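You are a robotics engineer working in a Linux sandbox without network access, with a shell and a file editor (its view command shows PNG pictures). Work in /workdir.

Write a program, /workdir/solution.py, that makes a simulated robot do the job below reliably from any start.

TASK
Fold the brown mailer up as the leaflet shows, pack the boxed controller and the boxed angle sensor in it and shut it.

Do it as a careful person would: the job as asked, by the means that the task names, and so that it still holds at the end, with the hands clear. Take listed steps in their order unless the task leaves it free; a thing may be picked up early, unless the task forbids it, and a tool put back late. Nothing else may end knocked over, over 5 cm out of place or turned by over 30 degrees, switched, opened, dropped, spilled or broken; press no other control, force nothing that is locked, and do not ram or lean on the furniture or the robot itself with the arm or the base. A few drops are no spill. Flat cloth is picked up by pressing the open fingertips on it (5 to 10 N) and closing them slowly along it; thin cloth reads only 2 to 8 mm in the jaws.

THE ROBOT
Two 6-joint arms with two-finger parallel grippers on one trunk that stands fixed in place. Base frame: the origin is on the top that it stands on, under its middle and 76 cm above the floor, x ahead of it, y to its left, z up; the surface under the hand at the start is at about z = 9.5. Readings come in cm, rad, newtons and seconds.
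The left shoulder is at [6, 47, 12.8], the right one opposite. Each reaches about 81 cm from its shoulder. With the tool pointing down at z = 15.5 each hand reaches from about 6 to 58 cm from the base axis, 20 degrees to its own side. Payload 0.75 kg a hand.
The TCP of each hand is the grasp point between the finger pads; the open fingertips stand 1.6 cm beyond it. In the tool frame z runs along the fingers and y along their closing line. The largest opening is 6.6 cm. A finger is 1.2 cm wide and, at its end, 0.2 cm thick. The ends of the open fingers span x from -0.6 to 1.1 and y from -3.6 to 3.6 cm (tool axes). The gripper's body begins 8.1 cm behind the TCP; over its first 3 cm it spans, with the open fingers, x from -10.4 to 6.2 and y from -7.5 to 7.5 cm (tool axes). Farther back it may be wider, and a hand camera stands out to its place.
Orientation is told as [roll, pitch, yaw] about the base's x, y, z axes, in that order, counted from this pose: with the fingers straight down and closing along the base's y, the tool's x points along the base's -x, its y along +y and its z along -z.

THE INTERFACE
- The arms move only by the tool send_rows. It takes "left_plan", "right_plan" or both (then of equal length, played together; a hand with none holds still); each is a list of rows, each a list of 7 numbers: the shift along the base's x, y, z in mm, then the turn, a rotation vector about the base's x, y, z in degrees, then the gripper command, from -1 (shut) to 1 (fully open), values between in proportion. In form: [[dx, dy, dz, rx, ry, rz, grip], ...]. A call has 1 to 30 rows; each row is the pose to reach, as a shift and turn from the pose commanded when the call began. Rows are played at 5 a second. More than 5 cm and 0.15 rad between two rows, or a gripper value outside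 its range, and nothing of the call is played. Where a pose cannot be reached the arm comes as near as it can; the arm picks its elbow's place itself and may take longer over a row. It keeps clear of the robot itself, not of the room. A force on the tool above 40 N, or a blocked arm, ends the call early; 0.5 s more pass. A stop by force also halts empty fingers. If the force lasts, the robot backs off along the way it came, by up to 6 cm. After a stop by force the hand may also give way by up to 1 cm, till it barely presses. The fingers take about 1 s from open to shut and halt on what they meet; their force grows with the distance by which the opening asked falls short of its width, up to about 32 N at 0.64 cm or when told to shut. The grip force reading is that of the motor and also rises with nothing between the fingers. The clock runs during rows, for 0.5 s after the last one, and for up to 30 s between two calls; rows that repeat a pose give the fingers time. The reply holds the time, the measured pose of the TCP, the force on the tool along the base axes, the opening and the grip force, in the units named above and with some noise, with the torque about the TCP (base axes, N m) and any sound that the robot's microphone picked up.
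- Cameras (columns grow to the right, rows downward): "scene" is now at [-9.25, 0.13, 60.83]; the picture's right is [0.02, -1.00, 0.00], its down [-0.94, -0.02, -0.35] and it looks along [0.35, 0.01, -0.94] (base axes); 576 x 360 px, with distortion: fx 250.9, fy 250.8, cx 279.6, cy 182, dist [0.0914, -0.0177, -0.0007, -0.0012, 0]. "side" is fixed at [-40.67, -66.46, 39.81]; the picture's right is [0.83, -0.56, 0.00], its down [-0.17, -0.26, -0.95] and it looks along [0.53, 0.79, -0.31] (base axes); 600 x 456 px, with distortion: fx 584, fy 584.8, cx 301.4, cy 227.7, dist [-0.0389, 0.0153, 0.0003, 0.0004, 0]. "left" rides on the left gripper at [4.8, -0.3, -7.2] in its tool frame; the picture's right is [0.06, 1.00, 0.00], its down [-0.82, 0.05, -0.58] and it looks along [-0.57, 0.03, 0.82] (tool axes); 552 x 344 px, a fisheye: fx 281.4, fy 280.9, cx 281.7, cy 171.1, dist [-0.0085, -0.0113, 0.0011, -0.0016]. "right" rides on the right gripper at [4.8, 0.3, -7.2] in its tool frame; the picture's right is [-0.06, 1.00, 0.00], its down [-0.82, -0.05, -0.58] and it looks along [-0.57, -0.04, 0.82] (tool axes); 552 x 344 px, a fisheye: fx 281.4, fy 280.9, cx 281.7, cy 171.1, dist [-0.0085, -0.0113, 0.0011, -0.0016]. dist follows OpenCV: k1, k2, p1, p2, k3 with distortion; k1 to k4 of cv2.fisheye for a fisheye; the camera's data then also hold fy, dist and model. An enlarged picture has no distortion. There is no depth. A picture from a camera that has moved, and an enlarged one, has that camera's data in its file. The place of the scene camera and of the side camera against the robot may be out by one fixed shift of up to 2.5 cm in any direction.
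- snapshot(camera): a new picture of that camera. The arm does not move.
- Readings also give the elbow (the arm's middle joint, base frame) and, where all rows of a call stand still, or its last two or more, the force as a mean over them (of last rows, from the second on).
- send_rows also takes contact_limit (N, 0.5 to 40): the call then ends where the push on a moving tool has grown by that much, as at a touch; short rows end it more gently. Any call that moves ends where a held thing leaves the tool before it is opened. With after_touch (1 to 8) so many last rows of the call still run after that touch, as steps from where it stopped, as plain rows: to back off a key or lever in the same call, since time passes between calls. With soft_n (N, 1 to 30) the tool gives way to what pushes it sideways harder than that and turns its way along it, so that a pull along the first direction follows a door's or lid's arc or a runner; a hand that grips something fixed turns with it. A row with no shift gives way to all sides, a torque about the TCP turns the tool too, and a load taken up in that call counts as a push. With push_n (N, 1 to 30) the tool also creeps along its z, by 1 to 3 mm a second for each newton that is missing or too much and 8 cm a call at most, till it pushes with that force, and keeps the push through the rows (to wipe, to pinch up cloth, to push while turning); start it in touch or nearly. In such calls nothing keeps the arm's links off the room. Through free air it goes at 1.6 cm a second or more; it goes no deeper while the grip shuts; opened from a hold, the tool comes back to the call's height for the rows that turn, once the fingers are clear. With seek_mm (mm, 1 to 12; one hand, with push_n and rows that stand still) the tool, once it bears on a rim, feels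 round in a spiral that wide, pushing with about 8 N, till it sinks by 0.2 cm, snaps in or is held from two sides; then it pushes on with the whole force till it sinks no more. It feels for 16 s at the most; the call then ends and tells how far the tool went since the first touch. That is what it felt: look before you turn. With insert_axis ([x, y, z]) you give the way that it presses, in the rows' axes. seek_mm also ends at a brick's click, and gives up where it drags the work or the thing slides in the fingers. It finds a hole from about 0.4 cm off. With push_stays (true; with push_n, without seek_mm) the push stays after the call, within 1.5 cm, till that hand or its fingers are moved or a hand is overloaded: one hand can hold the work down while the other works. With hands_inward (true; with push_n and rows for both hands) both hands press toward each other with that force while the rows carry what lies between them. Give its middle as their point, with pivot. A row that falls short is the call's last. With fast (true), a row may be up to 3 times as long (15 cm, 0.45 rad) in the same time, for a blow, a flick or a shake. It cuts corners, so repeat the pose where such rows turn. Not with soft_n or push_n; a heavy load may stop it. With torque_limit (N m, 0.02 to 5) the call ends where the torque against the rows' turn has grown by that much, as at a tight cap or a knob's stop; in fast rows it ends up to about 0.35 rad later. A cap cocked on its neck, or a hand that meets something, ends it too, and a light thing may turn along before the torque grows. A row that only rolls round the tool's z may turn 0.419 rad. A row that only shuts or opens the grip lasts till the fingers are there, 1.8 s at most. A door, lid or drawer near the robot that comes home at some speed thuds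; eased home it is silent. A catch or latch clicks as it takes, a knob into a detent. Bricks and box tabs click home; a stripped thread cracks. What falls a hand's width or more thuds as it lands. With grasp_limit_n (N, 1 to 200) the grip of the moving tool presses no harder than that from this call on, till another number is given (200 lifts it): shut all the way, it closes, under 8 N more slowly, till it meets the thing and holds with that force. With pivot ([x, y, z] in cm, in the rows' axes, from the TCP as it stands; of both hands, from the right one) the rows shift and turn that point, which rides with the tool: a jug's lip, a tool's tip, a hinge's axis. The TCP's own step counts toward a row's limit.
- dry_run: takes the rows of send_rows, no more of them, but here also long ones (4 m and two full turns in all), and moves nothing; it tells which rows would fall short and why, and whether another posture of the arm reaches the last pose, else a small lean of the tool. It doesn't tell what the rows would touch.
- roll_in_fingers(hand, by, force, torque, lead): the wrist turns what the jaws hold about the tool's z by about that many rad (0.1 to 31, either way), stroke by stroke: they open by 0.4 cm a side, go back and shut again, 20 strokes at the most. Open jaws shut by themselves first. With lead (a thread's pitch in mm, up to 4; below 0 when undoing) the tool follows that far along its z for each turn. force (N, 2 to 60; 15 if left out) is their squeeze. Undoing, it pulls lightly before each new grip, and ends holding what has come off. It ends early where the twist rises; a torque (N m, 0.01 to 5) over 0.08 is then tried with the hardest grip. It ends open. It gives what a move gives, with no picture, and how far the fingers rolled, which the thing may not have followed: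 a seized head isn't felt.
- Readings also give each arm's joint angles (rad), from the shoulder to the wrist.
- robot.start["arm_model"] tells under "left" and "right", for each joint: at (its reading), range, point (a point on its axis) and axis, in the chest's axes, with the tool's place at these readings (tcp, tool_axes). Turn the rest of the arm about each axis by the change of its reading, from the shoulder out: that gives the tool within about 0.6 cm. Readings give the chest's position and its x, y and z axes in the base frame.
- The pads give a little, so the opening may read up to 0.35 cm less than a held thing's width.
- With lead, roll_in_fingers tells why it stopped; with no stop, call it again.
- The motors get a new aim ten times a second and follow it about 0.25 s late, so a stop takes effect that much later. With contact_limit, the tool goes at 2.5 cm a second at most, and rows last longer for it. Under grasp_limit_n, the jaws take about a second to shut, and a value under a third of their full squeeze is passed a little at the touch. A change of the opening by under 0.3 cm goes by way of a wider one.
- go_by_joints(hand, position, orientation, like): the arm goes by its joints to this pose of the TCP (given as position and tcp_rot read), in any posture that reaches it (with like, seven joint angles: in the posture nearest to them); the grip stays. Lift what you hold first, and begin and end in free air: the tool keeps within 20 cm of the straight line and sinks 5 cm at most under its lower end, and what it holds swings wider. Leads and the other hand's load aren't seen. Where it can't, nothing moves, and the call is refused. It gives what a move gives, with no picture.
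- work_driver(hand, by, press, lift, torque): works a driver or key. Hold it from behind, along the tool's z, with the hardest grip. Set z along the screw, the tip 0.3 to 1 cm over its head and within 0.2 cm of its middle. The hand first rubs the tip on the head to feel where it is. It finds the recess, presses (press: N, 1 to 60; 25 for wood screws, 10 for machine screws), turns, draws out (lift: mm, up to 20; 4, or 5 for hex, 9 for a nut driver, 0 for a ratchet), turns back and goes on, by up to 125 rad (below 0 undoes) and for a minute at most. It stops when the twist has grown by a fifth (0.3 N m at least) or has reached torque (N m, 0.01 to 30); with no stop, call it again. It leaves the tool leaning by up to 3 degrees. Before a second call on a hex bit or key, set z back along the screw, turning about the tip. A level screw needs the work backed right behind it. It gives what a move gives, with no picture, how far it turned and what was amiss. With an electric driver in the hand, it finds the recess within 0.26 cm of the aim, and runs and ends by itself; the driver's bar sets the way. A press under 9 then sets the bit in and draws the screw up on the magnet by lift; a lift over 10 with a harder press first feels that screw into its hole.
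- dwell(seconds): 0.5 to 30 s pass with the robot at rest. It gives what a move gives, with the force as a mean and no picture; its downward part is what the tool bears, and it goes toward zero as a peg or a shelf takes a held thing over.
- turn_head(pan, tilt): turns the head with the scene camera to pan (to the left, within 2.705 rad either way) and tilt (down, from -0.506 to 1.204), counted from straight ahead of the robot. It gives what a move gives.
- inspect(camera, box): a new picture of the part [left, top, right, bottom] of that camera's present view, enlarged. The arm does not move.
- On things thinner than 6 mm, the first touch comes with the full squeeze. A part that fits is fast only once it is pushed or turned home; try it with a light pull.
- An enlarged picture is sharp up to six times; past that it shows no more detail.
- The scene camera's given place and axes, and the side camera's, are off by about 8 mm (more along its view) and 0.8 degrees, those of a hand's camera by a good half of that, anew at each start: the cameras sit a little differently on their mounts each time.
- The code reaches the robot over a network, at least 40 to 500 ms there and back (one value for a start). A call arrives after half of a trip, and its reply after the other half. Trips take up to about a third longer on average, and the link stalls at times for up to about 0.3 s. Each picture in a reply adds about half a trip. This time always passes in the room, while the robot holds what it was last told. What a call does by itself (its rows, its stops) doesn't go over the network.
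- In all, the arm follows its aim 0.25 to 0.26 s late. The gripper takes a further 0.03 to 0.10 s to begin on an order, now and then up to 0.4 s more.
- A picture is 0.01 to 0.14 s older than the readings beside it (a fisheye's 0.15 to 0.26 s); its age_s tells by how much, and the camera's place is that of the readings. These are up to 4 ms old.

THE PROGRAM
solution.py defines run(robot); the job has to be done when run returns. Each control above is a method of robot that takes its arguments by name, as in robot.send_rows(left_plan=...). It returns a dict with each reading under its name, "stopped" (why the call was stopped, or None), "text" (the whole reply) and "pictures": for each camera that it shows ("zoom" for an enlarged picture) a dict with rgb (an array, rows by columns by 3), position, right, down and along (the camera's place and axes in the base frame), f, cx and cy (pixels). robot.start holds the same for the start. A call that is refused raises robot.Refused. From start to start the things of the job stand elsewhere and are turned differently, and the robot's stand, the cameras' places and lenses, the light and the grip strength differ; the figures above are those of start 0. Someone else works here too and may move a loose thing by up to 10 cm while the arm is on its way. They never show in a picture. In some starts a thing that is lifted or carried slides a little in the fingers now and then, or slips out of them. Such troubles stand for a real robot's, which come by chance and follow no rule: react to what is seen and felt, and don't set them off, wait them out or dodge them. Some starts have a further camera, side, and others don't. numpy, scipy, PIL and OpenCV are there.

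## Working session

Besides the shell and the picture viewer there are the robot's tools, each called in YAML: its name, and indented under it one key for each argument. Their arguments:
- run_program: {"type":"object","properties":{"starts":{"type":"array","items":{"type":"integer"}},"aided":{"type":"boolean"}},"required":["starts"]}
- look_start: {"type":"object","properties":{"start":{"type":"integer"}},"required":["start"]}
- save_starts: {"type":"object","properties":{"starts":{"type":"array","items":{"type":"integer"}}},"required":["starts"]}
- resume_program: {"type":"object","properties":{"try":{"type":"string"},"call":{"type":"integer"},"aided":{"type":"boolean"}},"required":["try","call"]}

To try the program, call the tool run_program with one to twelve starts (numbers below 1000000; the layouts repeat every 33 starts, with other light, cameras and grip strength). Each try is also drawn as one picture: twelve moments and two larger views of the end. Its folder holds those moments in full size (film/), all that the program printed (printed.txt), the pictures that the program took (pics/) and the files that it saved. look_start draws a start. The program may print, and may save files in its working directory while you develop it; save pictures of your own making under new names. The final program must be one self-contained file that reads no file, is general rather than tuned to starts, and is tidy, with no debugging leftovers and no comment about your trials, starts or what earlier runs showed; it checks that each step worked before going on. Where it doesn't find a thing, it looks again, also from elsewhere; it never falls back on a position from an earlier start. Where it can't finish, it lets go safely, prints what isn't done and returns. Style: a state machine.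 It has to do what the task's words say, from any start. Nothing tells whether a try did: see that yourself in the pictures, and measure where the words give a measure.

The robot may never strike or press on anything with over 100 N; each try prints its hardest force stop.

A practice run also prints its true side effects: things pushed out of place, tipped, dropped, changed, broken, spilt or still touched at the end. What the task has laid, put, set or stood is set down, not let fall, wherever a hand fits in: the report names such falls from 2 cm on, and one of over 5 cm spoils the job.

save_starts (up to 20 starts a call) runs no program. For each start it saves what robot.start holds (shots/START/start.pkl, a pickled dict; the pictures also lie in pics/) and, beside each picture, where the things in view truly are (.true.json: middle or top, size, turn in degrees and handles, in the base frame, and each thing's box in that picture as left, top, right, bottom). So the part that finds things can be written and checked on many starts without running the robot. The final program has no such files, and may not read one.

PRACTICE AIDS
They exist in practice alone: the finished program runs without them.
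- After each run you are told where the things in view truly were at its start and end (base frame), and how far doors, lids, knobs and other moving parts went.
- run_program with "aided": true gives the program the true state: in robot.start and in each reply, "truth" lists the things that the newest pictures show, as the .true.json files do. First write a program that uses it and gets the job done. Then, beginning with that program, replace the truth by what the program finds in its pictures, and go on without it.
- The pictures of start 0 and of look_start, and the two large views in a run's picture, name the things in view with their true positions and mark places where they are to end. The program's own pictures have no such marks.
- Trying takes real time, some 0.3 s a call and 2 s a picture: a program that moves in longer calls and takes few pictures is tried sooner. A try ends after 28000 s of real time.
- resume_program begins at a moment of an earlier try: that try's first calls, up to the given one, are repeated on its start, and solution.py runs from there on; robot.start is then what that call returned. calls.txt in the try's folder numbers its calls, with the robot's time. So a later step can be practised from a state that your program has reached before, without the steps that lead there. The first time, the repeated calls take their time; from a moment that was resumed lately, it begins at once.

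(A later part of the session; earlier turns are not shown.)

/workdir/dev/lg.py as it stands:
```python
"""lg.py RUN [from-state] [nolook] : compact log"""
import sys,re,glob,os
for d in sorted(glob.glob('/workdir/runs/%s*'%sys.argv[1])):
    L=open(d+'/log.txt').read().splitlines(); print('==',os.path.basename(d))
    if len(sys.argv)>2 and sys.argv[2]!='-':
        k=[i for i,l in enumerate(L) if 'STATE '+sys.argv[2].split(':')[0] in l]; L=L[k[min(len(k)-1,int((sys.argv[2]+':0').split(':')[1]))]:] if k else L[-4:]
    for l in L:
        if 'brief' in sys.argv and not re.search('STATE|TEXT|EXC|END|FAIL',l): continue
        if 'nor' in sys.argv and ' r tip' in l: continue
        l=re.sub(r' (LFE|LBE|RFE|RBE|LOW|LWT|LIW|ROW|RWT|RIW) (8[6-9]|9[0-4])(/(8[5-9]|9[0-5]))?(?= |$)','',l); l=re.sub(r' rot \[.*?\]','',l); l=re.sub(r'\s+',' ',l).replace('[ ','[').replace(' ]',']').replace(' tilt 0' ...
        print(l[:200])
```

```bash
cd /workdir && cat src/e_job.py src/z_run.py dev/devtail.py
```

```text
# ---------------------------------------------------------------- the job

HIGH = 24.0
SHUT = -0.7
PARKED = {'left': Pose(vec(19, 31, HIGH), tool_axes(-Z, -Y), OPEN), 'right': Pose(vec(14, -10, 22), tool_axes(-Z, X), OPEN)}
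SURVEY = {'left': ((0, 0, -90), (-10, 35, 180), (-20, 35, 60), (0, 0, 0)), 'right': ((90, 10, 90), (100, 35, 0), (80, 35, 170))}


class Job:
    """The states of the job. Each is a method that does one step, checks it and gives the name of the next state."""

    def __init__(self, robot):
        self.robot = robot
        self.hands = Hands(robot)
        self.eyes = Eyes(robot, self.hands)
        self.mailer = None
        self.edge = None
        self.hold = None
        self.side = None

    def look(self, **how):
        self.mailer = self.eyes.look(self.mailer, **how)
        return self.mailer

    def rise(self, hand):
        self.hands.move(speed=3.5, **{hand: self.above(hand, self.hands[hand].aim)})

    def above(self, hand, pose):
        """The pose lifted clear of the mailer, and straightened or drawn toward the shoulder if the arm needs that."""
        pose = pose.at_height(max(pose.tip[2], HIGH if hand == 'left' else 14))
        if hand == 'left':
            pose = pose.shifted(max(0, 17 - pose.tip[1], 17 - pose.back(12).tip[1]) * Y)
        for _ in range(40):
            joints = self.hands[hand].joints_for(pose)
            if np.linalg.norm(pose.back(21.6).tip - SHOULDER[hand]) > 58.5:
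                pose = pose.shifted(0.5 * SIDES[hand] * -Y)
            elif joints is None or joints[4] > JOINT_HIGH[4] - 0.08:
                pose = pose.turned(turn(2 * unit(np.cross(Z, pose.axes[:, 2]))), pose.tip)
        return pose

    def within_reach(self, hand, pose):
        """The pose, leant about its tip toward the shoulder as far as the arm needs that."""
        for _ in range(30):
            wrist = pose.back(21.6).tip - SHOULDER[hand]
            if np.linalg.norm(wrist) > 59.3:
                pose = pose.turned(turn(unit(np.cross(pose.axes[:, 2], wrist))), pose.tip)
        return pose

    def park(self, hand):
        self.approach(hand, PARKED[hand])

    def wake(self):
        for hand in HANDS:
            self.hands.reset(hand)
        self.hands.move(speed=3.5, **{hand: self.hands[hand].aim.shifted(-7 * X + Z) for hand in HANDS})
        self.hands.travel(**PARKED)
        self.hands.take(self.robot.turn_head(pan=0.15, tilt=1.2))
        return 'survey'

    def survey(self):
        """Finds the flat blank, and uses it as the target by which to calibrate the cameras and the arms."""
        eyes = self.eyes
        eyes.scene_fix = (np.zeros(3), np.zeros(3))
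        wide = eyes.wide()
        blank = search(Mailer((9, 19), -90), wide, 15, 180)
        close = eyes.close(np.array([blank.at(u, v) for u, v in ((22, 6), (22, -6), (-22, 6), (-22, -6), (0, 28), (0, -13))]))
        placed, _, agree, share = eyes.place_camera(blank, close, blank.origin, [np.zeros(3)])
        if share < 0.7 or agree < 150:
            raise Failed('the flat blank is not to be found')
        shots, shifts, middle = [], {hand: [] for hand in HANDS}, blank.at(0, 4) * [1, 1, 0]
        for hand in HANDS:
            for toward, tilt, bulk in SURVEY[hand]:
                self.hands.travel(**{hand: self.viewpoint(hand, middle, tool_axes(slant(toward, tilt), level(bulk)))})
                arm, given = self.hands[hand], eyes.snapshot(hand)
                shift = mount_shift(given, *forward(hand, arm.joints))
                shifts[hand] += [] if shift is None else [shift]
                pose = arm.pose
                guess = eyes.mounted(hand, given, arm.joints, arm.zero, eyes.mount[hand])
                seen, covariance, agree, share = eyes.place_camera(blank, guess, pose.tip, [a * pose.axes[:, 2] for a in (0, -6, 6)])
                if share > 0.7 and agree > 70:
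                    weight = np.linalg.cholesky(np.linalg.inv(covariance + np.diag([0.06] * 3 + [0.25] * 3) ** 2)).T
                    shots.append((hand, arm.joints, given, seen, pose.tip, weight))
            self.park(hand)
        if min(sum(shot[0] == hand for shot in shots) for hand in HANDS) < 2:
            raise Failed('the hands did not get a good view of the blank')
        self.mailer = before = eyes.solve(blank, (close, placed), shots, shifts)
        if np.linalg.norm(self.look().origin - before.origin) > 0.4:
            raise Failed('the blank was moved meanwhile')
        self.edge = table_edge(eyes.wide())
        return 'bring_to_edge'

    def viewpoint(self, hand, target, axes):
        """A pose within reach from which the hand's camera looks at the target, or as near to it as may be."""
        sight = axes @ unit(vec(-0.45, 0, 0.9))
        tip = target + 13 * sight / sight[2]
        tip[:2] = np.clip(tip[:2], (-8, 14), (22, 28)) if hand == 'left' else np.clip(tip[:2], (12, -5), (17, 14))
        pose = Pose(tip, axes, OPEN)
        while np.linalg.norm(pose.back(21.6).tip - SHOULDER[hand]) > 57:
            pose = pose.shifted(-Y)
        return pose

    # ---- holding the mailer

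    def approach(self, hand, pose):
        """Goes over the mailer to a pose beside or above it."""
        self.rise(hand)
        route = self.hands.swing(hand, self.above(hand, pose))
        self.hands.move(speed=5, hold=1, fast=True, **{hand: [self.above(hand, step) for step in route]})

    def wall_pose(self, hand, mailer, name, along, bulk, lean=0, depth=3.0):
        """The pose that holds a standing wall from above, `along` its top from the middle."""
        axes, _ = mailer.frames()[name]
        if name == 'front wall':
            tip, down, run = mailer.on(name, along, -HALF_DEPTH - WALL + depth), axes[:, 1], axes[:, 0]
        else:
            s = SIDES[name.split()[0]]
            tip, down, run = mailer.on(name, s * (SIDE_HINGE + WALL - depth), along, 0.28), -s * axes[:, 0], axes[:, 1]
        return Pose(tip, tool_axes(cos(lean) * down + sin(lean) * run, bulk * run), SHUT)

    def take_hold(self, hand, name, along, bulk, lean=0, depth=3.0):
        def pose():
            return self.wall_pose(hand, self.mailer, name, along, bulk, lean, depth)

        self.approach(hand, pose().back(6).opened(3.6))
        self.look()
        self.hands.move(**{hand: [pose().back(6).opened(3.6), pose().opened(3.6)]})
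        self.hands.move(hold=2, free=False, **{hand: pose()})
        self.note_hold(hand, name)

    def note_hold(self, hand, name):
        SHOW('hold', hand)
        if self.hands[hand].width < 0.07:
            raise Failed(f'the {hand} hand has not got the {name}')
        axes, origin = self.mailer.frames()[name]
        pose = self.hands[hand].pose
        self.hands.holder = hand
        self.hold = (hand, name, Pose((pose.tip - origin) @ axes, axes.T @ pose.axes, SHUT))

    def holding(self, mailer):
        """Where the holding hand must be for the mailer to lie like this."""
        _, name, local = self.hold
        axes, origin = mailer.frames()[name]
        return Pose(origin + axes @ local.tip, axes @ local.axes, SHUT)

    def carry(self, path, speed=2.0):
        self.hands.move(speed=speed, free=False, **{self.hold[0]: [self.holding(mailer) for mailer in path]})
        self.mailer = path[-1]

    def slide(self, *stations):
        """Slides the held mailer through stations (x, y, yaw, fold of the front wall), turning as the yaws count."""
        def lying(station, lift):
            return self.mailer.placed(*station[:3], lift).folded({'front wall': station[3]})

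        first = stations[0][2]
        path, here = [], vec(*self.mailer.origin[:2], first + wrap(self.mailer.yaw - first), self.mailer.fold['front wall'])
        for station in stations:
            station = np.r_[station, here[len(station):]]
            count = int(abs(station - here)[2:].max() / 5) + 1
            path += [lying(here + (station - here) * k / count, 0.15) for k in range(count + 1)]
            here = station
        self.carry(path + [lying(here, 0)])

    def let_go(self):
        hand = self.hold[0]
        arm = self.hands[hand]
        pose = arm.aim.shifted(max(0, arm.pose.tip[2] - arm.aim.tip[2]) * Z)
        self.hands.holder = self.hold = None
        clear = self.within_reach(hand, pose.opened(4.4).back(5.5))
        self.hands.move(free=False, **{hand: [pose, pose.opened(1.2), pose.opened(2), pose.opened(4.4), clear]})
        self.rise(hand)

    def press(self, hand, pose, depth):
        """Comes down on card that lies on the table until the arm gives by about that much."""
        arm = self.hands[hand]
        self.hands.move(**{hand: pose.shifted(1.2 * Z)})
        for _ in range(4):
            self.hands.move(speed=0.5, free=False, hold=1, **{hand: pose.shifted(-depth * Z)})
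            SHOW('press', hand)
            if arm.pose.tip[2] - arm.aim.tip[2] > 0.55 * depth:
                return
            pose = pose.shifted(-0.15 * Z)
        raise Failed(f'the {hand} hand felt nothing under it')

    # ---- front and back wall

    def front_grip(self):
        return -3.0 if self.mailer.yaw > -90 else 3.0

    def way_to_edge(self):
        return vec(self.edge, 20, CARD / 2) - self.mailer.at(self.front_grip(), -6.4)

    def bring_to_edge(self):
        """Drags the blank under a fingertip until its front wall juts over the table's edge."""
        way = self.way_to_edge()
        if abs(way[0]) < 1.2 * abs(sin(self.mailer.yaw)) and abs(way[1]) < 3:
            return 'fold_front'
        axes = tool_axes(-Z, -Y)
        self.approach('left', Pose(self.mailer.at(0, 3.5, 0.1), axes, SHUT))
        self.look()
        self.press('left', Pose(self.mailer.at(0, 3.5, 0.1), axes, SHUT), 0.25)
        way = self.way_to_edge()
        end = self.hands['left'].aim.shifted(way + 0.5 * unit(way))
        self.hands.move(speed=1.2, free=False, hold=1, left=end)
        SHOW('dragged', 'left')
        self.mailer = self.mailer.placed(*(self.mailer.origin + way)[:2], self.mailer.yaw)
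        self.hands.move(free=False, left=end.shifted(-0.5 * unit(way) + 2 * Z))
        self.rise('left')
        self.look()
        return 'bring_to_edge'

    def fold_front(self):
        """Takes the overhanging front wall, creases it well past upright and swings the lid end over the edge."""
        u = self.front_grip()

        def grip():
            return self.wall_pose('left', self.mailer.folded({'front wall': 45}), 'front wall', u, 1)

        def beside(v):
            return Pose(self.mailer.at(u, v, 0.2), grip().axes, OPEN)

        self.approach('left', beside(-10.8))
        self.look()
        if abs(self.way_to_edge()[0]) > 1.8:
            return 'bring_to_edge'
        self.hands.move(left=[beside(-10.8).shifted(6 * Z), beside(-10.8)])
        self.hands.move(speed=1, free=False, hold=3, left=[beside(-7.1), grip().opened(0.8), grip()])
        self.mailer = self.mailer.folded({'front wall': 45})
        self.note_hold('left', 'front wall')
        flat = self.mailer.placed(*self.mailer.origin[:2], self.mailer.yaw, 0.6)
        self.carry([flat.folded({'front wall': angle}) for angle in range(45, 91, 5)])
        self.look(loose={'front wall': 4}, held=True)
        self.note_hold('left', 'front wall')
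        self.slide((3, 19.5, -90), (3, 19.5, -90, 141), (3, 19.5, -90, 100), (3, 19.5, 30), (min(9.5, self.edge + 22), 22.5, 90, 72))
        self.let_go()
        self.look(loose={'front wall': 15})
        return 'fold_back'

    def fold_back(self):
        """The right hand pins a side flap; the left one swings the lid over and presses the back wall's crease in."""
        def pin():
            return Pose(self.mailer.at(-16.5, 1.5, 0.2), tool_axes(slant(145, 38), level(55)), SHUT)

        def behind(angle, v, tilt):
            ahead = self.mailer.yaw - 90
            tip = self.mailer.folded({'back wall': angle}).on('back wall', -3, v, -0.5)
            return Pose(tip, tool_axes(slant(ahead, tilt), level(ahead)), SHUT)

        def at_lid(angle):
            return behind(angle, 24, np.interp(angle, (70, 140), (45, 10)))

        def at_wall(angle):
            return behind(angle, 10.2, np.interp(angle, (95, 140), (55, 10)))

        first = self.mailer.fold['back wall'] - 11

        def outside():
            return behind(first, 28.5, 45) if first < 20 else at_lid(first - 8)

        self.approach('left', outside())
        self.approach('right', pin())
        self.look()
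        self.press('right', pin(), 0.9)
        self.hands.move(speed=3.5, left=[outside().shifted(self.mailer.along(0, 1, 7)), outside()])
        self.hands.move(speed=1.8, free=False, hold=1, left=[at_lid(angle) for angle in np.r_[first:146:5]])
        self.mailer = self.mailer.folded({'back wall': 136, 'lid': 9})
        self.look(loose={'back wall': 8, 'lid': 8, 'tuck flap': 6})
        self.hands.move(speed=1.2, free=False, left=[at_lid(144), behind(141, 19, 10), behind(140, 14, 10)]
                        + [at_wall(angle) for angle in (140, 148, 156, 163)])
        for angle in range(166, 185, 3):
            if self.hands['left'].pose.tip[2] < 2.45:
                break
            self.hands.move(speed=0.5, free=False, left=at_wall(angle))
            SHOW('crease', 'left')
        self.hands.move(speed=1.5, free=False, left=[at_wall(angle) for angle in np.r_[160:84:-8]] + [at_wall(84).back(4)])
        self.hands.move(free=False, right=pin().back(4))
        self.park('right')
        self.hands.move(speed=3.5, left=self.hands['left'].aim.shifted(self.mailer.along(0, 2.5, 0)))
        self.rise('left')
        self.mailer = self.mailer.folded({'back wall': 91, 'lid': 0, 'tuck flap': 0, 'left back ear': -28, 'right back ear': -28})
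        self.look(loose={'back wall': 10, 'front wall': 12, 'lid': 5, 'tuck flap': 4, 'left back ear': 12, 'right back ear': 12})
        return 'turn_to_left_side'

    # ---- the side walls

    def turn_to_left_side(self):
        self.take_hold('left', 'front wall', 3, -1)
        rest = self.mailer.fold['front wall']
        self.slide((8.5, 18, 40, 82), (8.8, 15.6, -15))
        self.let_go()
        self.mailer = self.mailer.folded({'front wall': rest})
        self.side = 'left'
        return 'hold_for_side'

    def hold_for_side(self):
        self.park('left')
        if self.side == 'left':
            self.take_hold('right', 'front wall', 6, 1, -8, 2.5)
        else:
            self.take_hold('right', 'left outer wall', -2, -1)
        if self.side == 'left':
            self.slide((*self.mailer.origin[:2], self.mailer.yaw, 82))
        self.hands.move(speed=0.5, free=False, right=self.hands['right'].aim.shifted(-1.1 * Z))
        SHOW('bear', 'right')
        self.look(loose={'front wall': 5})
        return 'fold_ears'

    def ear_pose(self, wall, angle):
        """The shut hand with its fingertips on an ear's outer face, low down."""
        s, k = SIDES[self.side], 1 if wall == 'back' else -1
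        name = f'{self.side} {wall} ear'
        tip = self.mailer.folded({name: angle}).on(name, s * (EAR_HINGE + 3.1), k * (HALF_DEPTH + 1.2), -0.4)
        swing = np.interp(angle, (50, 130), (0, 20 if wall == 'back' else -3))
        fingers = slant(heading(self.mailer.along(-s * cos(swing), sin(swing))), 54)
        return Pose(tip + max(0, 1.1 - tip[2]) * Z, tool_axes(fingers, self.mailer.along(0, 0.2 * (wall == 'front'), 1)), SHUT)

    def fold_ears(self):
        away = self.mailer.along(SIDES[self.side] * 5, 0, 2)
        for wall in ('front', 'back'):
            name = f'{self.side} {wall} ear'
            rest = self.mailer.fold[name]
            start = self.ear_pose(wall, rest - 35)
            if wall == 'front':
                self.approach('left', start.shifted(away))
            self.hands.move(speed=3, left=[start.shifted(away), start])
            self.hands.move(speed=0.8, free=False, hold=1, left=[self.ear_pose(wall, angle) for angle in np.linspace(rest - 15, 156, 13)])
            SHOW('ear', 'left')
            self.hands.move(speed=1.2, free=False, left=[self.ear_pose(wall, angle) for angle in np.r_[140:59:-20]]
                            + [self.ear_pose(wall, 60).shifted(away)])
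            self.mailer = self.mailer.folded({name: 82})
            self.look(loose={name: 20, f'{wall} wall': 5}, hands=['left'])
        return 'raise_side'

    def across(self, inner, outer):
        """The pose with its two fingertips at these points (u, w) of the side in hand, leaning away from the lid."""
        s = SIDES[self.side]
        tilt = np.degrees(np.arctan2(inner[1] - outer[1], outer[0] - inner[0]))
        v, lean = (-0.2, 10) if self.side == 'left' else (0.4, np.interp(tilt, (28, 45), (27, 8)))
        inner, outer = self.mailer.at(s * inner[0], v, inner[1]), self.mailer.at(s * outer[0], v, outer[1])
        fingers = self.mailer.along(-s * sin(tilt) * cos(lean), sin(lean), -cos(tilt) * cos(lean))
        return Pose((inner + outer) / 2, tool_axes(fingers, self.mailer.along(0, s)), np.linalg.norm(inner - outer))

    def raise_side(self):
        """Lifts the mailer a little to get a finger under the side flap, and swings that flap upright."""
        def scoop(u, w):
            return self.across((u - OPEN * cos(45), w + OPEN * sin(45)), (u, w))

        def arc(angle):
            return scoop(SIDE_HINGE + 11 * cos(angle) + 0.1 * sin(angle), 11 * sin(angle) - 0.1 * cos(angle))

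        down = self.hands['right'].aim
        self.hands.move(speed=3.5, left=Pose(scoop(23, 10).tip, self.hands['left'].aim.axes, SHUT))
        self.hands.travel(left=scoop(23, 10))
        self.hands.move(speed=3.5, left=scoop(23, 0.9))
        self.hands.move(speed=1, free=False, right=down.shifted(5 * Z))
        self.hands.move(speed=1.5, free=False, left=[scoop(19.3, 0.9), scoop(19.1, 2.2)])
        self.hands.move(speed=1, free=False, right=self.holding(self.mailer).shifted(-1.2 * Z))
        self.hands.move(speed=1.5, free=False, left=[arc(angle) for angle in np.r_[15:96:8]])
        SHOW('up')
        self.hands.move(speed=2, free=False, left=[arc(angle) for angle in np.r_[85:34:-10]] + [arc(35).back(5)])
        self.mailer = self.mailer.folded({f'{self.side} outer wall': 47})
        self.look(loose={f'{self.side} outer wall': 20}, hands=['left'])
        return 'roll_side'

    def roll_side(self):
        """One finger rolls the flap over the ears and leads its edge home, while the other backs the outer wall."""
        side, s = self.side, SIDES[self.side]

        def finger(outer, top, inner, reach=18.4):
            fold = {f'{side} outer wall': outer, f'{side} wall top': top, f'{side} inner wall': inner}
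            local = (self.mailer.folded(fold).on(f'{side} inner wall', s * reach, 0, -0.2) - self.mailer.origin) @ self.mailer.axes
            return vec(s * local[0], local[2])

        def push(outer, top, inner, tilt, opening):
            point = finger(outer, top, inner)
            return self.across(point, point + opening * vec(cos(tilt), -sin(tilt)))

        def straddle(inner, reach, height):
            return self.across(finger(90, 90, inner, reach), (SIDE_HINGE + 0.15, height))

        def pinch(u, w):
            return self.across((u, w), (SIDE_HINGE + 0.15, w + 0.08 * (SIDE_HINGE + 0.15 - u)))

        if side == 'left':
            hinge = self.mailer.at(0, -HALF_DEPTH)
            upright = turn((self.mailer.fold['front wall'] - 90) * self.mailer.along(1, 0))
            self.hands.move(speed=0.5, free=False, right=self.hands['right'].aim.turned(upright, hinge - 1.1 * Z))
            self.mailer = self.mailer.folded({'front wall': 90})
            self.look()
        start = push(25, 0, 0, 45, 0.3)
        self.hands.move(left=[start.shifted(self.mailer.along(s * 5, 0, 1.5)), start])
        path = [push(angle, 0, 0, 45, 0.3) for angle in (40, 55, 70, 82)]
        path += [push(92, 5, 5, 45, 1.5), push(92, 30, 6, 45, 3), push(92, 55, 7, 42, 4.5), push(92, 80, 8, 36, 5.6)]
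        self.hands.move(speed=1, free=False, left=path + [straddle(10, 18.4, 3.2)])
        if side == 'right':
            self.let_go()
            self.park('right')
        path = [straddle(25, 19, 3), straddle(40, 19.6, 2.4), straddle(55, 20, 1.7)]
        path += [pinch(*point) for point in ((5.2, 1.4), (5.8, 1.4), (6.3, 1.6), (6.8, 1.8), (7.3, 1.9), (7.7, 1.9))]
        self.hands.heard = ''
        self.hands.move(speed=1, free=False, hold=3, left=path + [path[-1].opened(SHUT)])
        SHOW('squeezed')
        self.mailer = self.mailer.folded({f'{side} {part}': 90 for part in ('outer wall', 'wall top', 'inner wall', 'front ear', 'back ear')})
        return 'lock_side'

    def lock_side(self):
        """Presses on the wall's top until its tab clicks into the floor, and takes hold of that wall."""
        arm = self.hands['left']
        held = arm.pose.opened(SHUT)
        top = held.at_height(CARD / 2 + WALL + 0.1)
        over = top.shifted(1.5 * Z)
        self.hands.move(speed=1.5, free=False, left=[arm.aim.opened(1.3), held.opened(3), over.opened(3)])
        self.hands.move(hold=2, left=over)
        for depth in (0.35, 0.6):
            self.hands.move(speed=0.5, free=False, hold=1, left=top.shifted(-depth * Z))
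            SHOW('pressed', 'left')
        self.hands.move(free=False, left=over)
        if self.hold:
            self.let_go()
            self.park('right')
        self.rise('left')
        self.look(loose={'front wall': 10, 'back wall': 10})
        return 'turn_to_right_side' if self.side == 'left' else 'turn_to_pack'

    def turn_to_right_side(self):
        self.take_hold('left', 'left outer wall', -1, -1, 6)
        self.slide((9.5, 20.5, -10), (9, 21, 30), (11.5, 20, 70), (10.5, 15, 120), (10.5, 11, 154))
        self.let_go()
        self.side = 'right'
        return 'hold_for_side'

    def turn_to_pack(self):
        self.take_hold('left', 'right outer wall', -1, -1, 6)
        self.slide((11, 15, 130), (13, 15, 60), (13, 11, 0))
        self.let_go()
        return 'done'

def run(robot):
    job, state = Job(robot), 'wake'
    while state != 'done':
        state = getattr(job, state)()


# ======== development harness (not part of the final program)
import pickle, glob, os, time, traceback
np.set_printoptions(precision=2, suppress=True, linewidth=170)
class Tap:
    def __init__(s, r): s.r = r; s.start = r.start; s.Refused = r.Refused; s.t = r.start['time_s']; s.truth = {}; s.n = 0; s.f = open('log.txt', 'w'); s.note(r.start)
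    def note(s, rep):
        s.t = rep.get('time_s', s.t)
        if rep.get('truth') and rep.get('pictures'): s.truth.update({t['name']: dict(t, t=s.n) for t in rep['truth'] if 'boxed' in t['name'] or 'mailer' in t['name']})
        ex = [l for l in rep.get('text', '').split('\n') if l and not l.startswith(('left_', 'right_', 'time_s', 'chest', 'head', 'left joints', 'right joints', 'stops so'))]
        if ex and 'left_position' in rep: s.say('TEXT', ex)
    def say(s, *a): print('%.0f #%d' % (s.t, s.n), *a, file=s.f, flush=True)
    def __getattr__(s, k):
        def f(**a):
            s.n += 1; rep = getattr(s.r, k)(**a); s.note(rep); return rep
        return f
def short(n): return ''.join(w[0] for w in n.split()).upper() + ('i' if 'wing' in n else '')
def compare(tap, m, tag, since=0):
    T = {k: v for k, v in tap.truth.items() if v['t'] > since}; t = T.get('brown mailer')
    o = 'at %s yaw %.1f' % (m.origin, m.yaw) + (' err %s %.1f tilt %s' % (m.origin - t['centre'], wrap(m.yaw - t['yaw']), t['tilt']) if t else '')
    for n, a in m.fold.items():
        b = T.get('brown mailer ' + n, {}).get('now')
        if abs(a) > 4 or (b is not None and abs(b) > 4): o += ' %s %.0f' % (short(n), a) + ('' if b is None else '/%.0f' % b)
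    tap.say(tag, o)
def run(robot):
    tap = Tap(robot); job, state = Job(tap), 'wake'; S = {}; t0 = time.time(); G = globals(); os.makedirs('looks', exist_ok=True)
    def pack(): return copy.deepcopy((state, tap.n, {k: v for k, v in job.__dict__.items() if k not in ('robot', 'hands', 'eyes')}, job.hands.arms, {k: v for k, v in job.eyes.__dict__.items() if k not in ('robot', 'hands') and not callable(v)}))
    class P(pickle.Pickler):
        def reducer_override(s, o): return (dict, ([('__c', type(o).__name__), ('d', {k: v for k, v in o.__dict__.items() if k != 'layers'})],)) if type(o).__name__ in ('Mailer', 'Arm', 'Pose', 'View') else NotImplemented
    def thaw(o):
        if isinstance(o, dict) and '__c' in o: x = object.__new__(G[o['__c']]); x.__dict__.update(thaw(o['d'])); return x
        return {k: thaw(v) for k, v in o.items()} if isinstance(o, dict) else type(o)(thaw(v) for v in o) if isinstance(o, (list, tuple)) else o
    if tap.t > 0.2:
        S = pickle.load(open(RESUME(robot) if callable(RESUME) else '/workdir/runs/%s/state.pkl' % RESUME, 'rb')); k = min(S, key=lambda k: abs(k - tap.t)); S = {a: thaw(b) for a, b in S.items() if a <= k}
        state, tap.n, a, arms, e = copy.deepcopy(S[k]); job.__dict__.update(a); job.hands.arms.update(arms); job.hands.holder = job.hold and job.hold[0]; job.eyes.__dict__.update(e); state = STATE or state
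        tap.say('resumed', k, state)
    G['SAY'] = tap.say
    def show(tag, *hs):
        for h in hs or HANDS:
            a = job.hands[h]; tap.say(' ', tag, h[0], 'tip', a.pose.tip, 'err', a.pose.tip - a.aim.tip, 'rot', turn_vector(a.pose.axes @ a.aim.axes.T), 'F', a.force, 'w', a.width)
    G['SHOW'] = show
    refine = job.eyes.refine
    def refined(m, views, *a, **k):
        r = refine(m, views, *a, **k); compare(tap, r[0], '  look %d %.2f' % r[1:3], tap.n - len(views) - 1)
        P(open('looks/%03d.pkl' % tap.n, 'wb')).dump(dict(prior=m, views=views, args=a, found=r[0], truth={k: v for k, v in tap.truth.items() if v['t'] >= tap.n - len(views)})); return r
    job.eyes.refine = refined
    try:
        while state != 'done' and (state != STOP):
            S[tap.t] = pack(); tap.say('STATE', state)
            if hasattr(type(robot), 'keep'): robot.keep(tap.t, state)
            state = job.step(state) if hasattr(job, 'step') else getattr(job, state)()
        S[tap.t] = pack(); tap.say('END', state, 'cpu %.0f' % (time.time() - t0))
        if hasattr(type(robot), 'keep'): robot.keep(tap.t, state)
    except Exception:
        tb = traceback.format_exc().splitlines(); m = 'EXC %s | %s' % (tb[-1], ' > '.join(l.split('line ')[1].replace(', in ', ':') for l in tb if l.startswith('  File'))); tap.say(m); hasattr(type(robot), 'keep') or print(m)
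    finally:
        P(open('state.pkl', 'wb')).dump(S); tap.f.close()
def PEEK(job, tag, *cams):
    tap = job.robot; n = tap.n
    for c in cams or ('scene',): tap.snapshot(camera=c)
    T = {k: v for k, v in tap.truth.items() if v['t'] > n}; t = T.get('brown mailer')
    tap.say('  PEEK', tag, t and (t['centre'], t['yaw'], t['tilt']), ' '.join('%s %.0f' % (short(k[13:]), v['now']) for k, v in T.items() if 'now' in v and abs(v['now']) > 3))
```

```bash
cd /workdir && cat src/d_eyes.py && ls runs | tail -20 && for s in 6 18 11; do echo == $s; python3 dev/lg.py 046_start$s hold_for_side nor | cut -c1-260; done
```

```text
# ---------------------------------------------------------------- seeing and calibrating

JOINT_SPREAD = np.radians([1.6, 0.9, 0.9, 2.5, 2.0, 2.5])


class Eyes:
    """Takes pictures, corrects their cameras' places, and finds the mailer in them."""

    def __init__(self, robot, hands):
        self.robot, self.hands = robot, hands
        self.scene = None
        self.scene_fix = (np.zeros(3), np.zeros(3))
        self.mount = {hand: np.zeros(6) for hand in HANDS}

    def snapshot(self, camera):
        return View(self.robot.snapshot(camera=camera)['pictures'][camera])

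    def wide(self):
        self.scene = self.snapshot('scene')
        return self.scene.moved(*self.scene_fix)

    def close(self, points):
        """An enlarged part of the scene camera's view that holds these points."""
        pixels = self.scene.moved(*self.scene_fix).project(points)
        low, high = np.maximum(pixels.min(0) - 14, 0), np.minimum(pixels.max(0) + 14, self.scene.size)
        box = [int(v) for v in (*low, *high)]
        return View(self.robot.inspect(camera='scene', box=box)['pictures']['zoom']).moved(*self.scene_fix)

    def mounted(self, hand, view, joints, zero, mount):
        (tcp, axes), (true_tcp, true_axes) = forward(hand, joints), forward(hand, joints + zero)
        view = view.moved(axes @ mount[:3], axes @ mount[3:])
        return view.moved(true_tcp - tcp, turn_vector(true_axes @ axes.T), tcp)

    def from_hand(self, hand):
        arm = self.hands[hand]
        return self.mounted(hand, self.snapshot(hand), arm.joints, arm.zero, self.mount[hand])

    def place_camera(self, mailer, view, pivot, starts):
        """Where a camera must be to see the flat blank as it does: the view, its covariance, and the agreement."""
        results = []
        for start in starts:
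            first = view.moved(np.zeros(3), start, pivot)
            x, covariance, agree, share = fit(lambda x: (mailer, [first.moved(x[:3], x[3:], pivot)]),
                                              [1.2] * 3 + [4] * 3, (3, 2.2, 1.5, 1, 0.6, 0.4, 0.3))
            results.append((first.moved(x[:3], x[3:], pivot), covariance, agree, share))
        return max(results, key=lambda result: result[2])

    def solve(self, mailer, scene, shots, shifts):
        """Finds each arm's joint zeros and each camera's true place from pictures of the blank lying still."""
        given_scene, placed_scene = scene

        def unpack(x):
            return x[:3] * [1, 1, 0], x[2] * Z, {hand: x[3 + 12 * i:15 + 12 * i] for i, hand in enumerate(HANDS)}

        def difference(a, b, pivot):
            rotation = a.axes @ b.axes.T
            return np.r_[a.position + rotation @ (pivot - b.position) - pivot, turn_vector(rotation)]

        def misfit(x):
            shift, spin, arms = unpack(x)
            terms = [difference(placed_scene.moved(shift, spin, mailer.origin), given_scene, given_scene.position)
                     / [1.2, 1.2, 1.2, 0.8, 0.8, 0.8]]
            for hand, own in arms.items():
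                known = len(shifts[hand]) > 0
                terms += [own[:6] / JOINT_SPREAD, own[9:] / 0.45,
                          (own[6:9] - np.median(shifts[hand], 0)) / 0.07 if known else own[6:9] / 0.4]
            for hand, joints, given, placed, pivot, weight in shots:
                expected = self.mounted(hand, given, joints, arms[hand][:6], arms[hand][6:])
                terms.append(weight @ difference(placed.moved(shift, spin, mailer.origin), expected, pivot))
                terms.append((forward(hand, joints + arms[hand][:6])[0] - forward(hand, joints)[0]) / 0.8)
            return np.concatenate(terms)

        result = least_squares(misfit, np.zeros(27), loss='soft_l1', f_scale=2, x_scale='jac')
        shift, spin, arms = unpack(result.x)
        for hand, own in arms.items():
            self.hands[hand].calibrate(own[:6])
            self.mount[hand] = own[6:]
        fix = difference(placed_scene.moved(shift, spin, mailer.origin), given_scene, given_scene.position)
        self.scene_fix = (fix[:3], fix[3:])
        return Mailer(mailer.origin + shift, mailer.yaw + spin[2])

    def refine(self, mailer, views, loose, held):
        names = [name for name in mailer.fold if name in loose or 'top' not in name]

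        def build(x):
            trial = copy.copy(mailer)
            trial.origin, trial.axes = mailer.origin + x[:3], turn(x[3:6]) @ mailer.axes
            trial.fold = {**mailer.fold, **{name: mailer.fold[name] + d for name, d in zip(names, x[6:])}}
            return trial, views

        spread = [1.5, 1.5, 0.4 if held else 0.02, *[3 if held else 0.1] * 2, 8] + [loose.get(name, 1.5) for name in names]
        x, covariance, agree, share = fit(build, spread, (2.2, 1.6, 1.0, 0.6, 0.4, 0.3))
        found = build(x)[0]
        return found, agree, share

    def look(self, mailer, loose=None, hands=(), held=False):
        """The mailer as it now is, given how it was expected; `loose` tells by how much which folds may be off."""
        loose = loose or {}
        if not held:
            mailer = Mailer(mailer.origin, mailer.yaw).folded(mailer.fold)
        views = [self.from_hand(hand) for hand in hands]
        for attempt in range(2):
            frames = stacked_frames(mailer)
            close = self.close(apply(frames[0][EDGE_PANEL], EDGE_POINT) + frames[1][EDGE_PANEL])
            found, agree, share = self.refine(mailer, views + [close], loose, held)
            if share > 0.6 and agree > 40:
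                return found
            mailer = search(mailer, self.wide(), 14, 50)
        raise Failed('the mailer is not to be made out in the pictures')

032_start18
032_start6
033_start11
033_start18
033_start6
034_start6
035_start6
036_start6
037_start6
038_start6
039_start6
040_start6
041_start6
042_start6
043_start6
044_start6
045_start6
046_start11
046_start18
046_start6
== 6
== 046_start6
196 #93 STATE hold_for_side
203 #98 look 370 0.90 at [9.14 16.82 0.1] yaw -14.1 err [0.14 0.52 0.] -0.1 FW 64/65 BW 87/85 LBE -31 RBE -31/-31
211 #103 look 317 0.96 at [9.05 17.55 0.1] yaw -13.1 err [0.05 0.35 0.] -0.1 FW 82/83 BW 86/85 LBE -31 RBE -31/-30
211 #103 STATE fold_ears
223 #107 ear l tip [3.46 15.92 1.76] err [0.29 0.5 0.24] F [1.2 3.1 1.2] w 0.0
226 #110 look 359 0.97 at [9.34 17.95 0.1] yaw -15.0 err [0.04 0.35 0.] -0.0 FW 81/80 BW 85/85 LFE 82/80 LBE -32/-31 RBE -31/-30
228 #111 TEXT ["left hand out of reach, approached as far as the arm can: row 6 (row 6: the arm would meet the robot's body; short by 0.4 cm and 0.0 rad)"]
235 #112 ear l tip [5.19 22.63 1.67] err [0.06 0.11 0.24] F [-3.9 -2.9 -1.9] w 0.0
237 #115 look 365 0.93 at [10.26 17.7 0.1] yaw -14.7 err [0.06 0.3 0.] -0.7 FW 81/80 BW 82/82 LFE 82/80 LBE 82/75 RBE -31/-30
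237 #115 STATE raise_side
254 #122 up l tip [5.13 18.87 13.06] err [-0.23 0.1 -0.34] F [-3.4 -2.9 -0.5] w 6.62
257 #125 look 439 0.87 at [10.1 18.56 0.11] yaw -13.8 err [0.1 0.36 0.01] 0.2 FW 82/81 BW 78/78 LFE 82 LBE 82 LOW 43/42 RBE -29/-23
257 #125 STATE roll_side
259 #127 look 270 0.90 at [10.13 18.97 0.1] yaw -13.3 err [0.03 0.27 0.] -0.3 FW 90/86 BW 79/79 LFE 82 LBE 82 LOW 41/39 RBE -29/-23
277 #130 squeezed l tip [2.3 21.31 2.03] err [0.03 0.69 0.] F [1.1 -0.6 -3.3] w 0.77
277 #130 STATE lock_side
288 #133 pressed l tip [2.27 21.81 6.76] err [-0.03 0.5 0.66] F [2.6 4.4 32.5] w 0.0
289 #134 pressed l tip [2.24 21.8 6.75] err [-0.06 0.49 0.9] F [3.4 4. 35.5] w 0.0
299 #141 look 89 0.42 at [10.65 18.63 0.1] yaw -6.8 err [0.35 -0.57 0.] 3.2 FW 90 BW 77 LFE 90/80 LBE 90/77 LOW 90/48 LWT 90/38 LIW 90/67 RBE -28
299 #143 look 96 0.45 at [10.76 18.62 0.1] yaw -6.7 err [0.46 -0.58 -0.] 3.3 FW 90 BW 77 LFE 90/80 LBE 90/77 LOW 90/48 LWT 90/38 LIW 90/67 RBE -28
299 #144 EXC <run_path>.Failed: the mailer is not to be made out in the pictures | 1250:run > 1178:lock_side > 779:look > 755:look
== 18
== 046_start18
200 #92 STATE hold_for_side
207 #97 look 377 0.93 at [8.75 16.99 0.1] yaw -14.7 err [-0.65 -0.01 0.] 1.3 FW 65/66 BW 88/87 LBE -24 RBE -25/-24
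215 #102 look 317 0.95 at [8.88 17.58 0.1] yaw -15.4 err [-0.72 -0.12 0.] 0.6 FW 82/81 BW 86/85 LBE -25 RBE -26/-24
215 #102 STATE fold_ears
228 #106 ear l tip [2.95 16.06 1.82] err [0.03 0.36 0.31] F [1.2 3.5 1.6] w 0.0
230 #109 look 348 0.95 at [9.11 17.84 0.1] yaw -16.7 err [-0.69 -0.06 -0.] 0.3 FW 80/80 BW 85/85 LFE 82/77 LBE -25/-24 RBE -26/-24
240 #111 ear l tip [5.18 22.71 1.48] err [0.14 0.17 0.05] F [-3.1 -2.9 -0.7] w 0.0
242 #114 look 352 0.92 at [9.07 17.77 0.1] yaw -15.7 err [-0.73 -0.13 0.] 1.3 FW 79/80 BW 76/76 LFE 82/77 LBE 83/82 RBE -26/-24
242 #114 STATE raise_side
260 #121 up l tip [3.92 18.71 13.24] err [-0.27 -0.23 -0.16] F [-3.7 -3. -0.6] w 6.59
263 #124 look 425 0.85 at [9.21 18.39 0.09] yaw -16.6 err [-0.79 -0.11 -0.01] 0.4 FW 79/78 BW 76/77 LFE 82 LBE 84 LOW 42/41 RBE -24/-18
263 #124 STATE roll_side
265 #126 look 278 0.93 at [9.07 18.67 0.1] yaw -15.7 err [-0.73 -0.13 0.] 1.3 FW 90/88 BW 77/78 LFE 82 LBE 84 LOW 36/34 RBE -24/-18
283 #129 squeezed l tip [1.31 20.87 2.1] err [0.02 0.23 0.07] F [1.9 -2.5 -2.9] w 0.74
283 #129 STATE lock_side
289 #132 pressed l tip [1.24 20.66 6.77] err [-0.07 -0.21 0.67] F [1.2 1. 22.3] w 0.01
290 #133 pressed l tip [1.21 20.66 6.75] err [-0.09 -0.21 0.9] F [1.6 3.1 26.8] w 0.01
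300 #140 look 143 0.70 at [9.16 19.2 0.1] yaw -12.6 err [-0.74 -0.1 0.] 1.4 FW 90/66 BW 79 LFE 90/77 LBE 90/82 LOW 90/48 LWT 90/38 LIW 90/65 RBE -20
300 #140 STATE turn_to_right_side
303 #143 look 126 0.58 at [9.28 18.79 0.1] yaw -11.0 err [-0.62 -0.51 0.] 3.0 FW 90/66 BW 79 LFE 90/77 LBE 90/82 LOW 90/48 LWT 90/38 LIW 90/65 RBE -20
303 #145 look 109 0.50 at [9.32 18.61 0.1] yaw -10.4 err [-0.58 -0.69 0.] 3.6 FW 90/66 BW 79 LFE 90/77 LBE 90/82 LOW 90/48 LWT 90/38 LIW 90/65 RBE -20
303 #146 EXC <run_path>.Failed: the mailer is not to be made out in the pictures | 1250:run > 1182:turn_to_right_side > 882:take_hold > 779:look > 755:look
== 11
== 046_start11
200 #84 STATE hold_for_side
207 #89 look 221 0.61 at [8.89 17.27 0.1] yaw -14.4 err [-0.61 0.27 -0.] -0.4 FW 66/68 BW 95 LBE -26 RBE -27
216 #94 look 332 0.95 at [8.76 17.59 0.1] yaw -13.5 err [-0.64 0.19 0.] 0.5 FW 82/82 BW 85/83 LBE -26 RBE -28/-26
216 #94 STATE fold_ears
229 #98 ear l tip [3.01 15.88 1.79] err [0.15 0.37 0.27] F [1.8 2.9 1.7] w 0.0
232 #101 look 353 0.89 at [9.16 17.92 0.1] yaw -15.4 err [-0.64 0.22 -0.] -0.4 FW 76/80 BW 84/83 LFE 82/77 LBE -27/-26 RBE -28/-26
242 #103 ear l tip [4.99 22.7 1.66] err [0. 0.15 0.21] F [-2.3 -2.4 -1.] w 0.0
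245 #106 look 394 0.88 at [9.09 17.83 0.11] yaw -14.3 err [-0.61 0.13 0.01] -0.3 FW 76/80 BW 78/77 LFE 82/77 LBE 84/84 RBE -28/-26
245 #106 STATE raise_side
265 #113 up l tip [3.95 18.8 13.38] err [-0.24 -0.08 -0.03] F [-3.1 -2.1 0.1] w 6.61
267 #116 look 439 0.81 at [9.07 18.13 0.1] yaw -14.4 err [-0.63 0.13 -0.] -0.4 FW 75/75 BW 78/78 LFE 82 LBE 84 LOW 42/41 RBE -25/-19
267 #116 STATE roll_side
267 #116 EXC <run_path>.Failed: the right hand cannot reach [13.6 11.9 3.] | 1250:run > 1143:roll_side > 596:move > 548:lead
```

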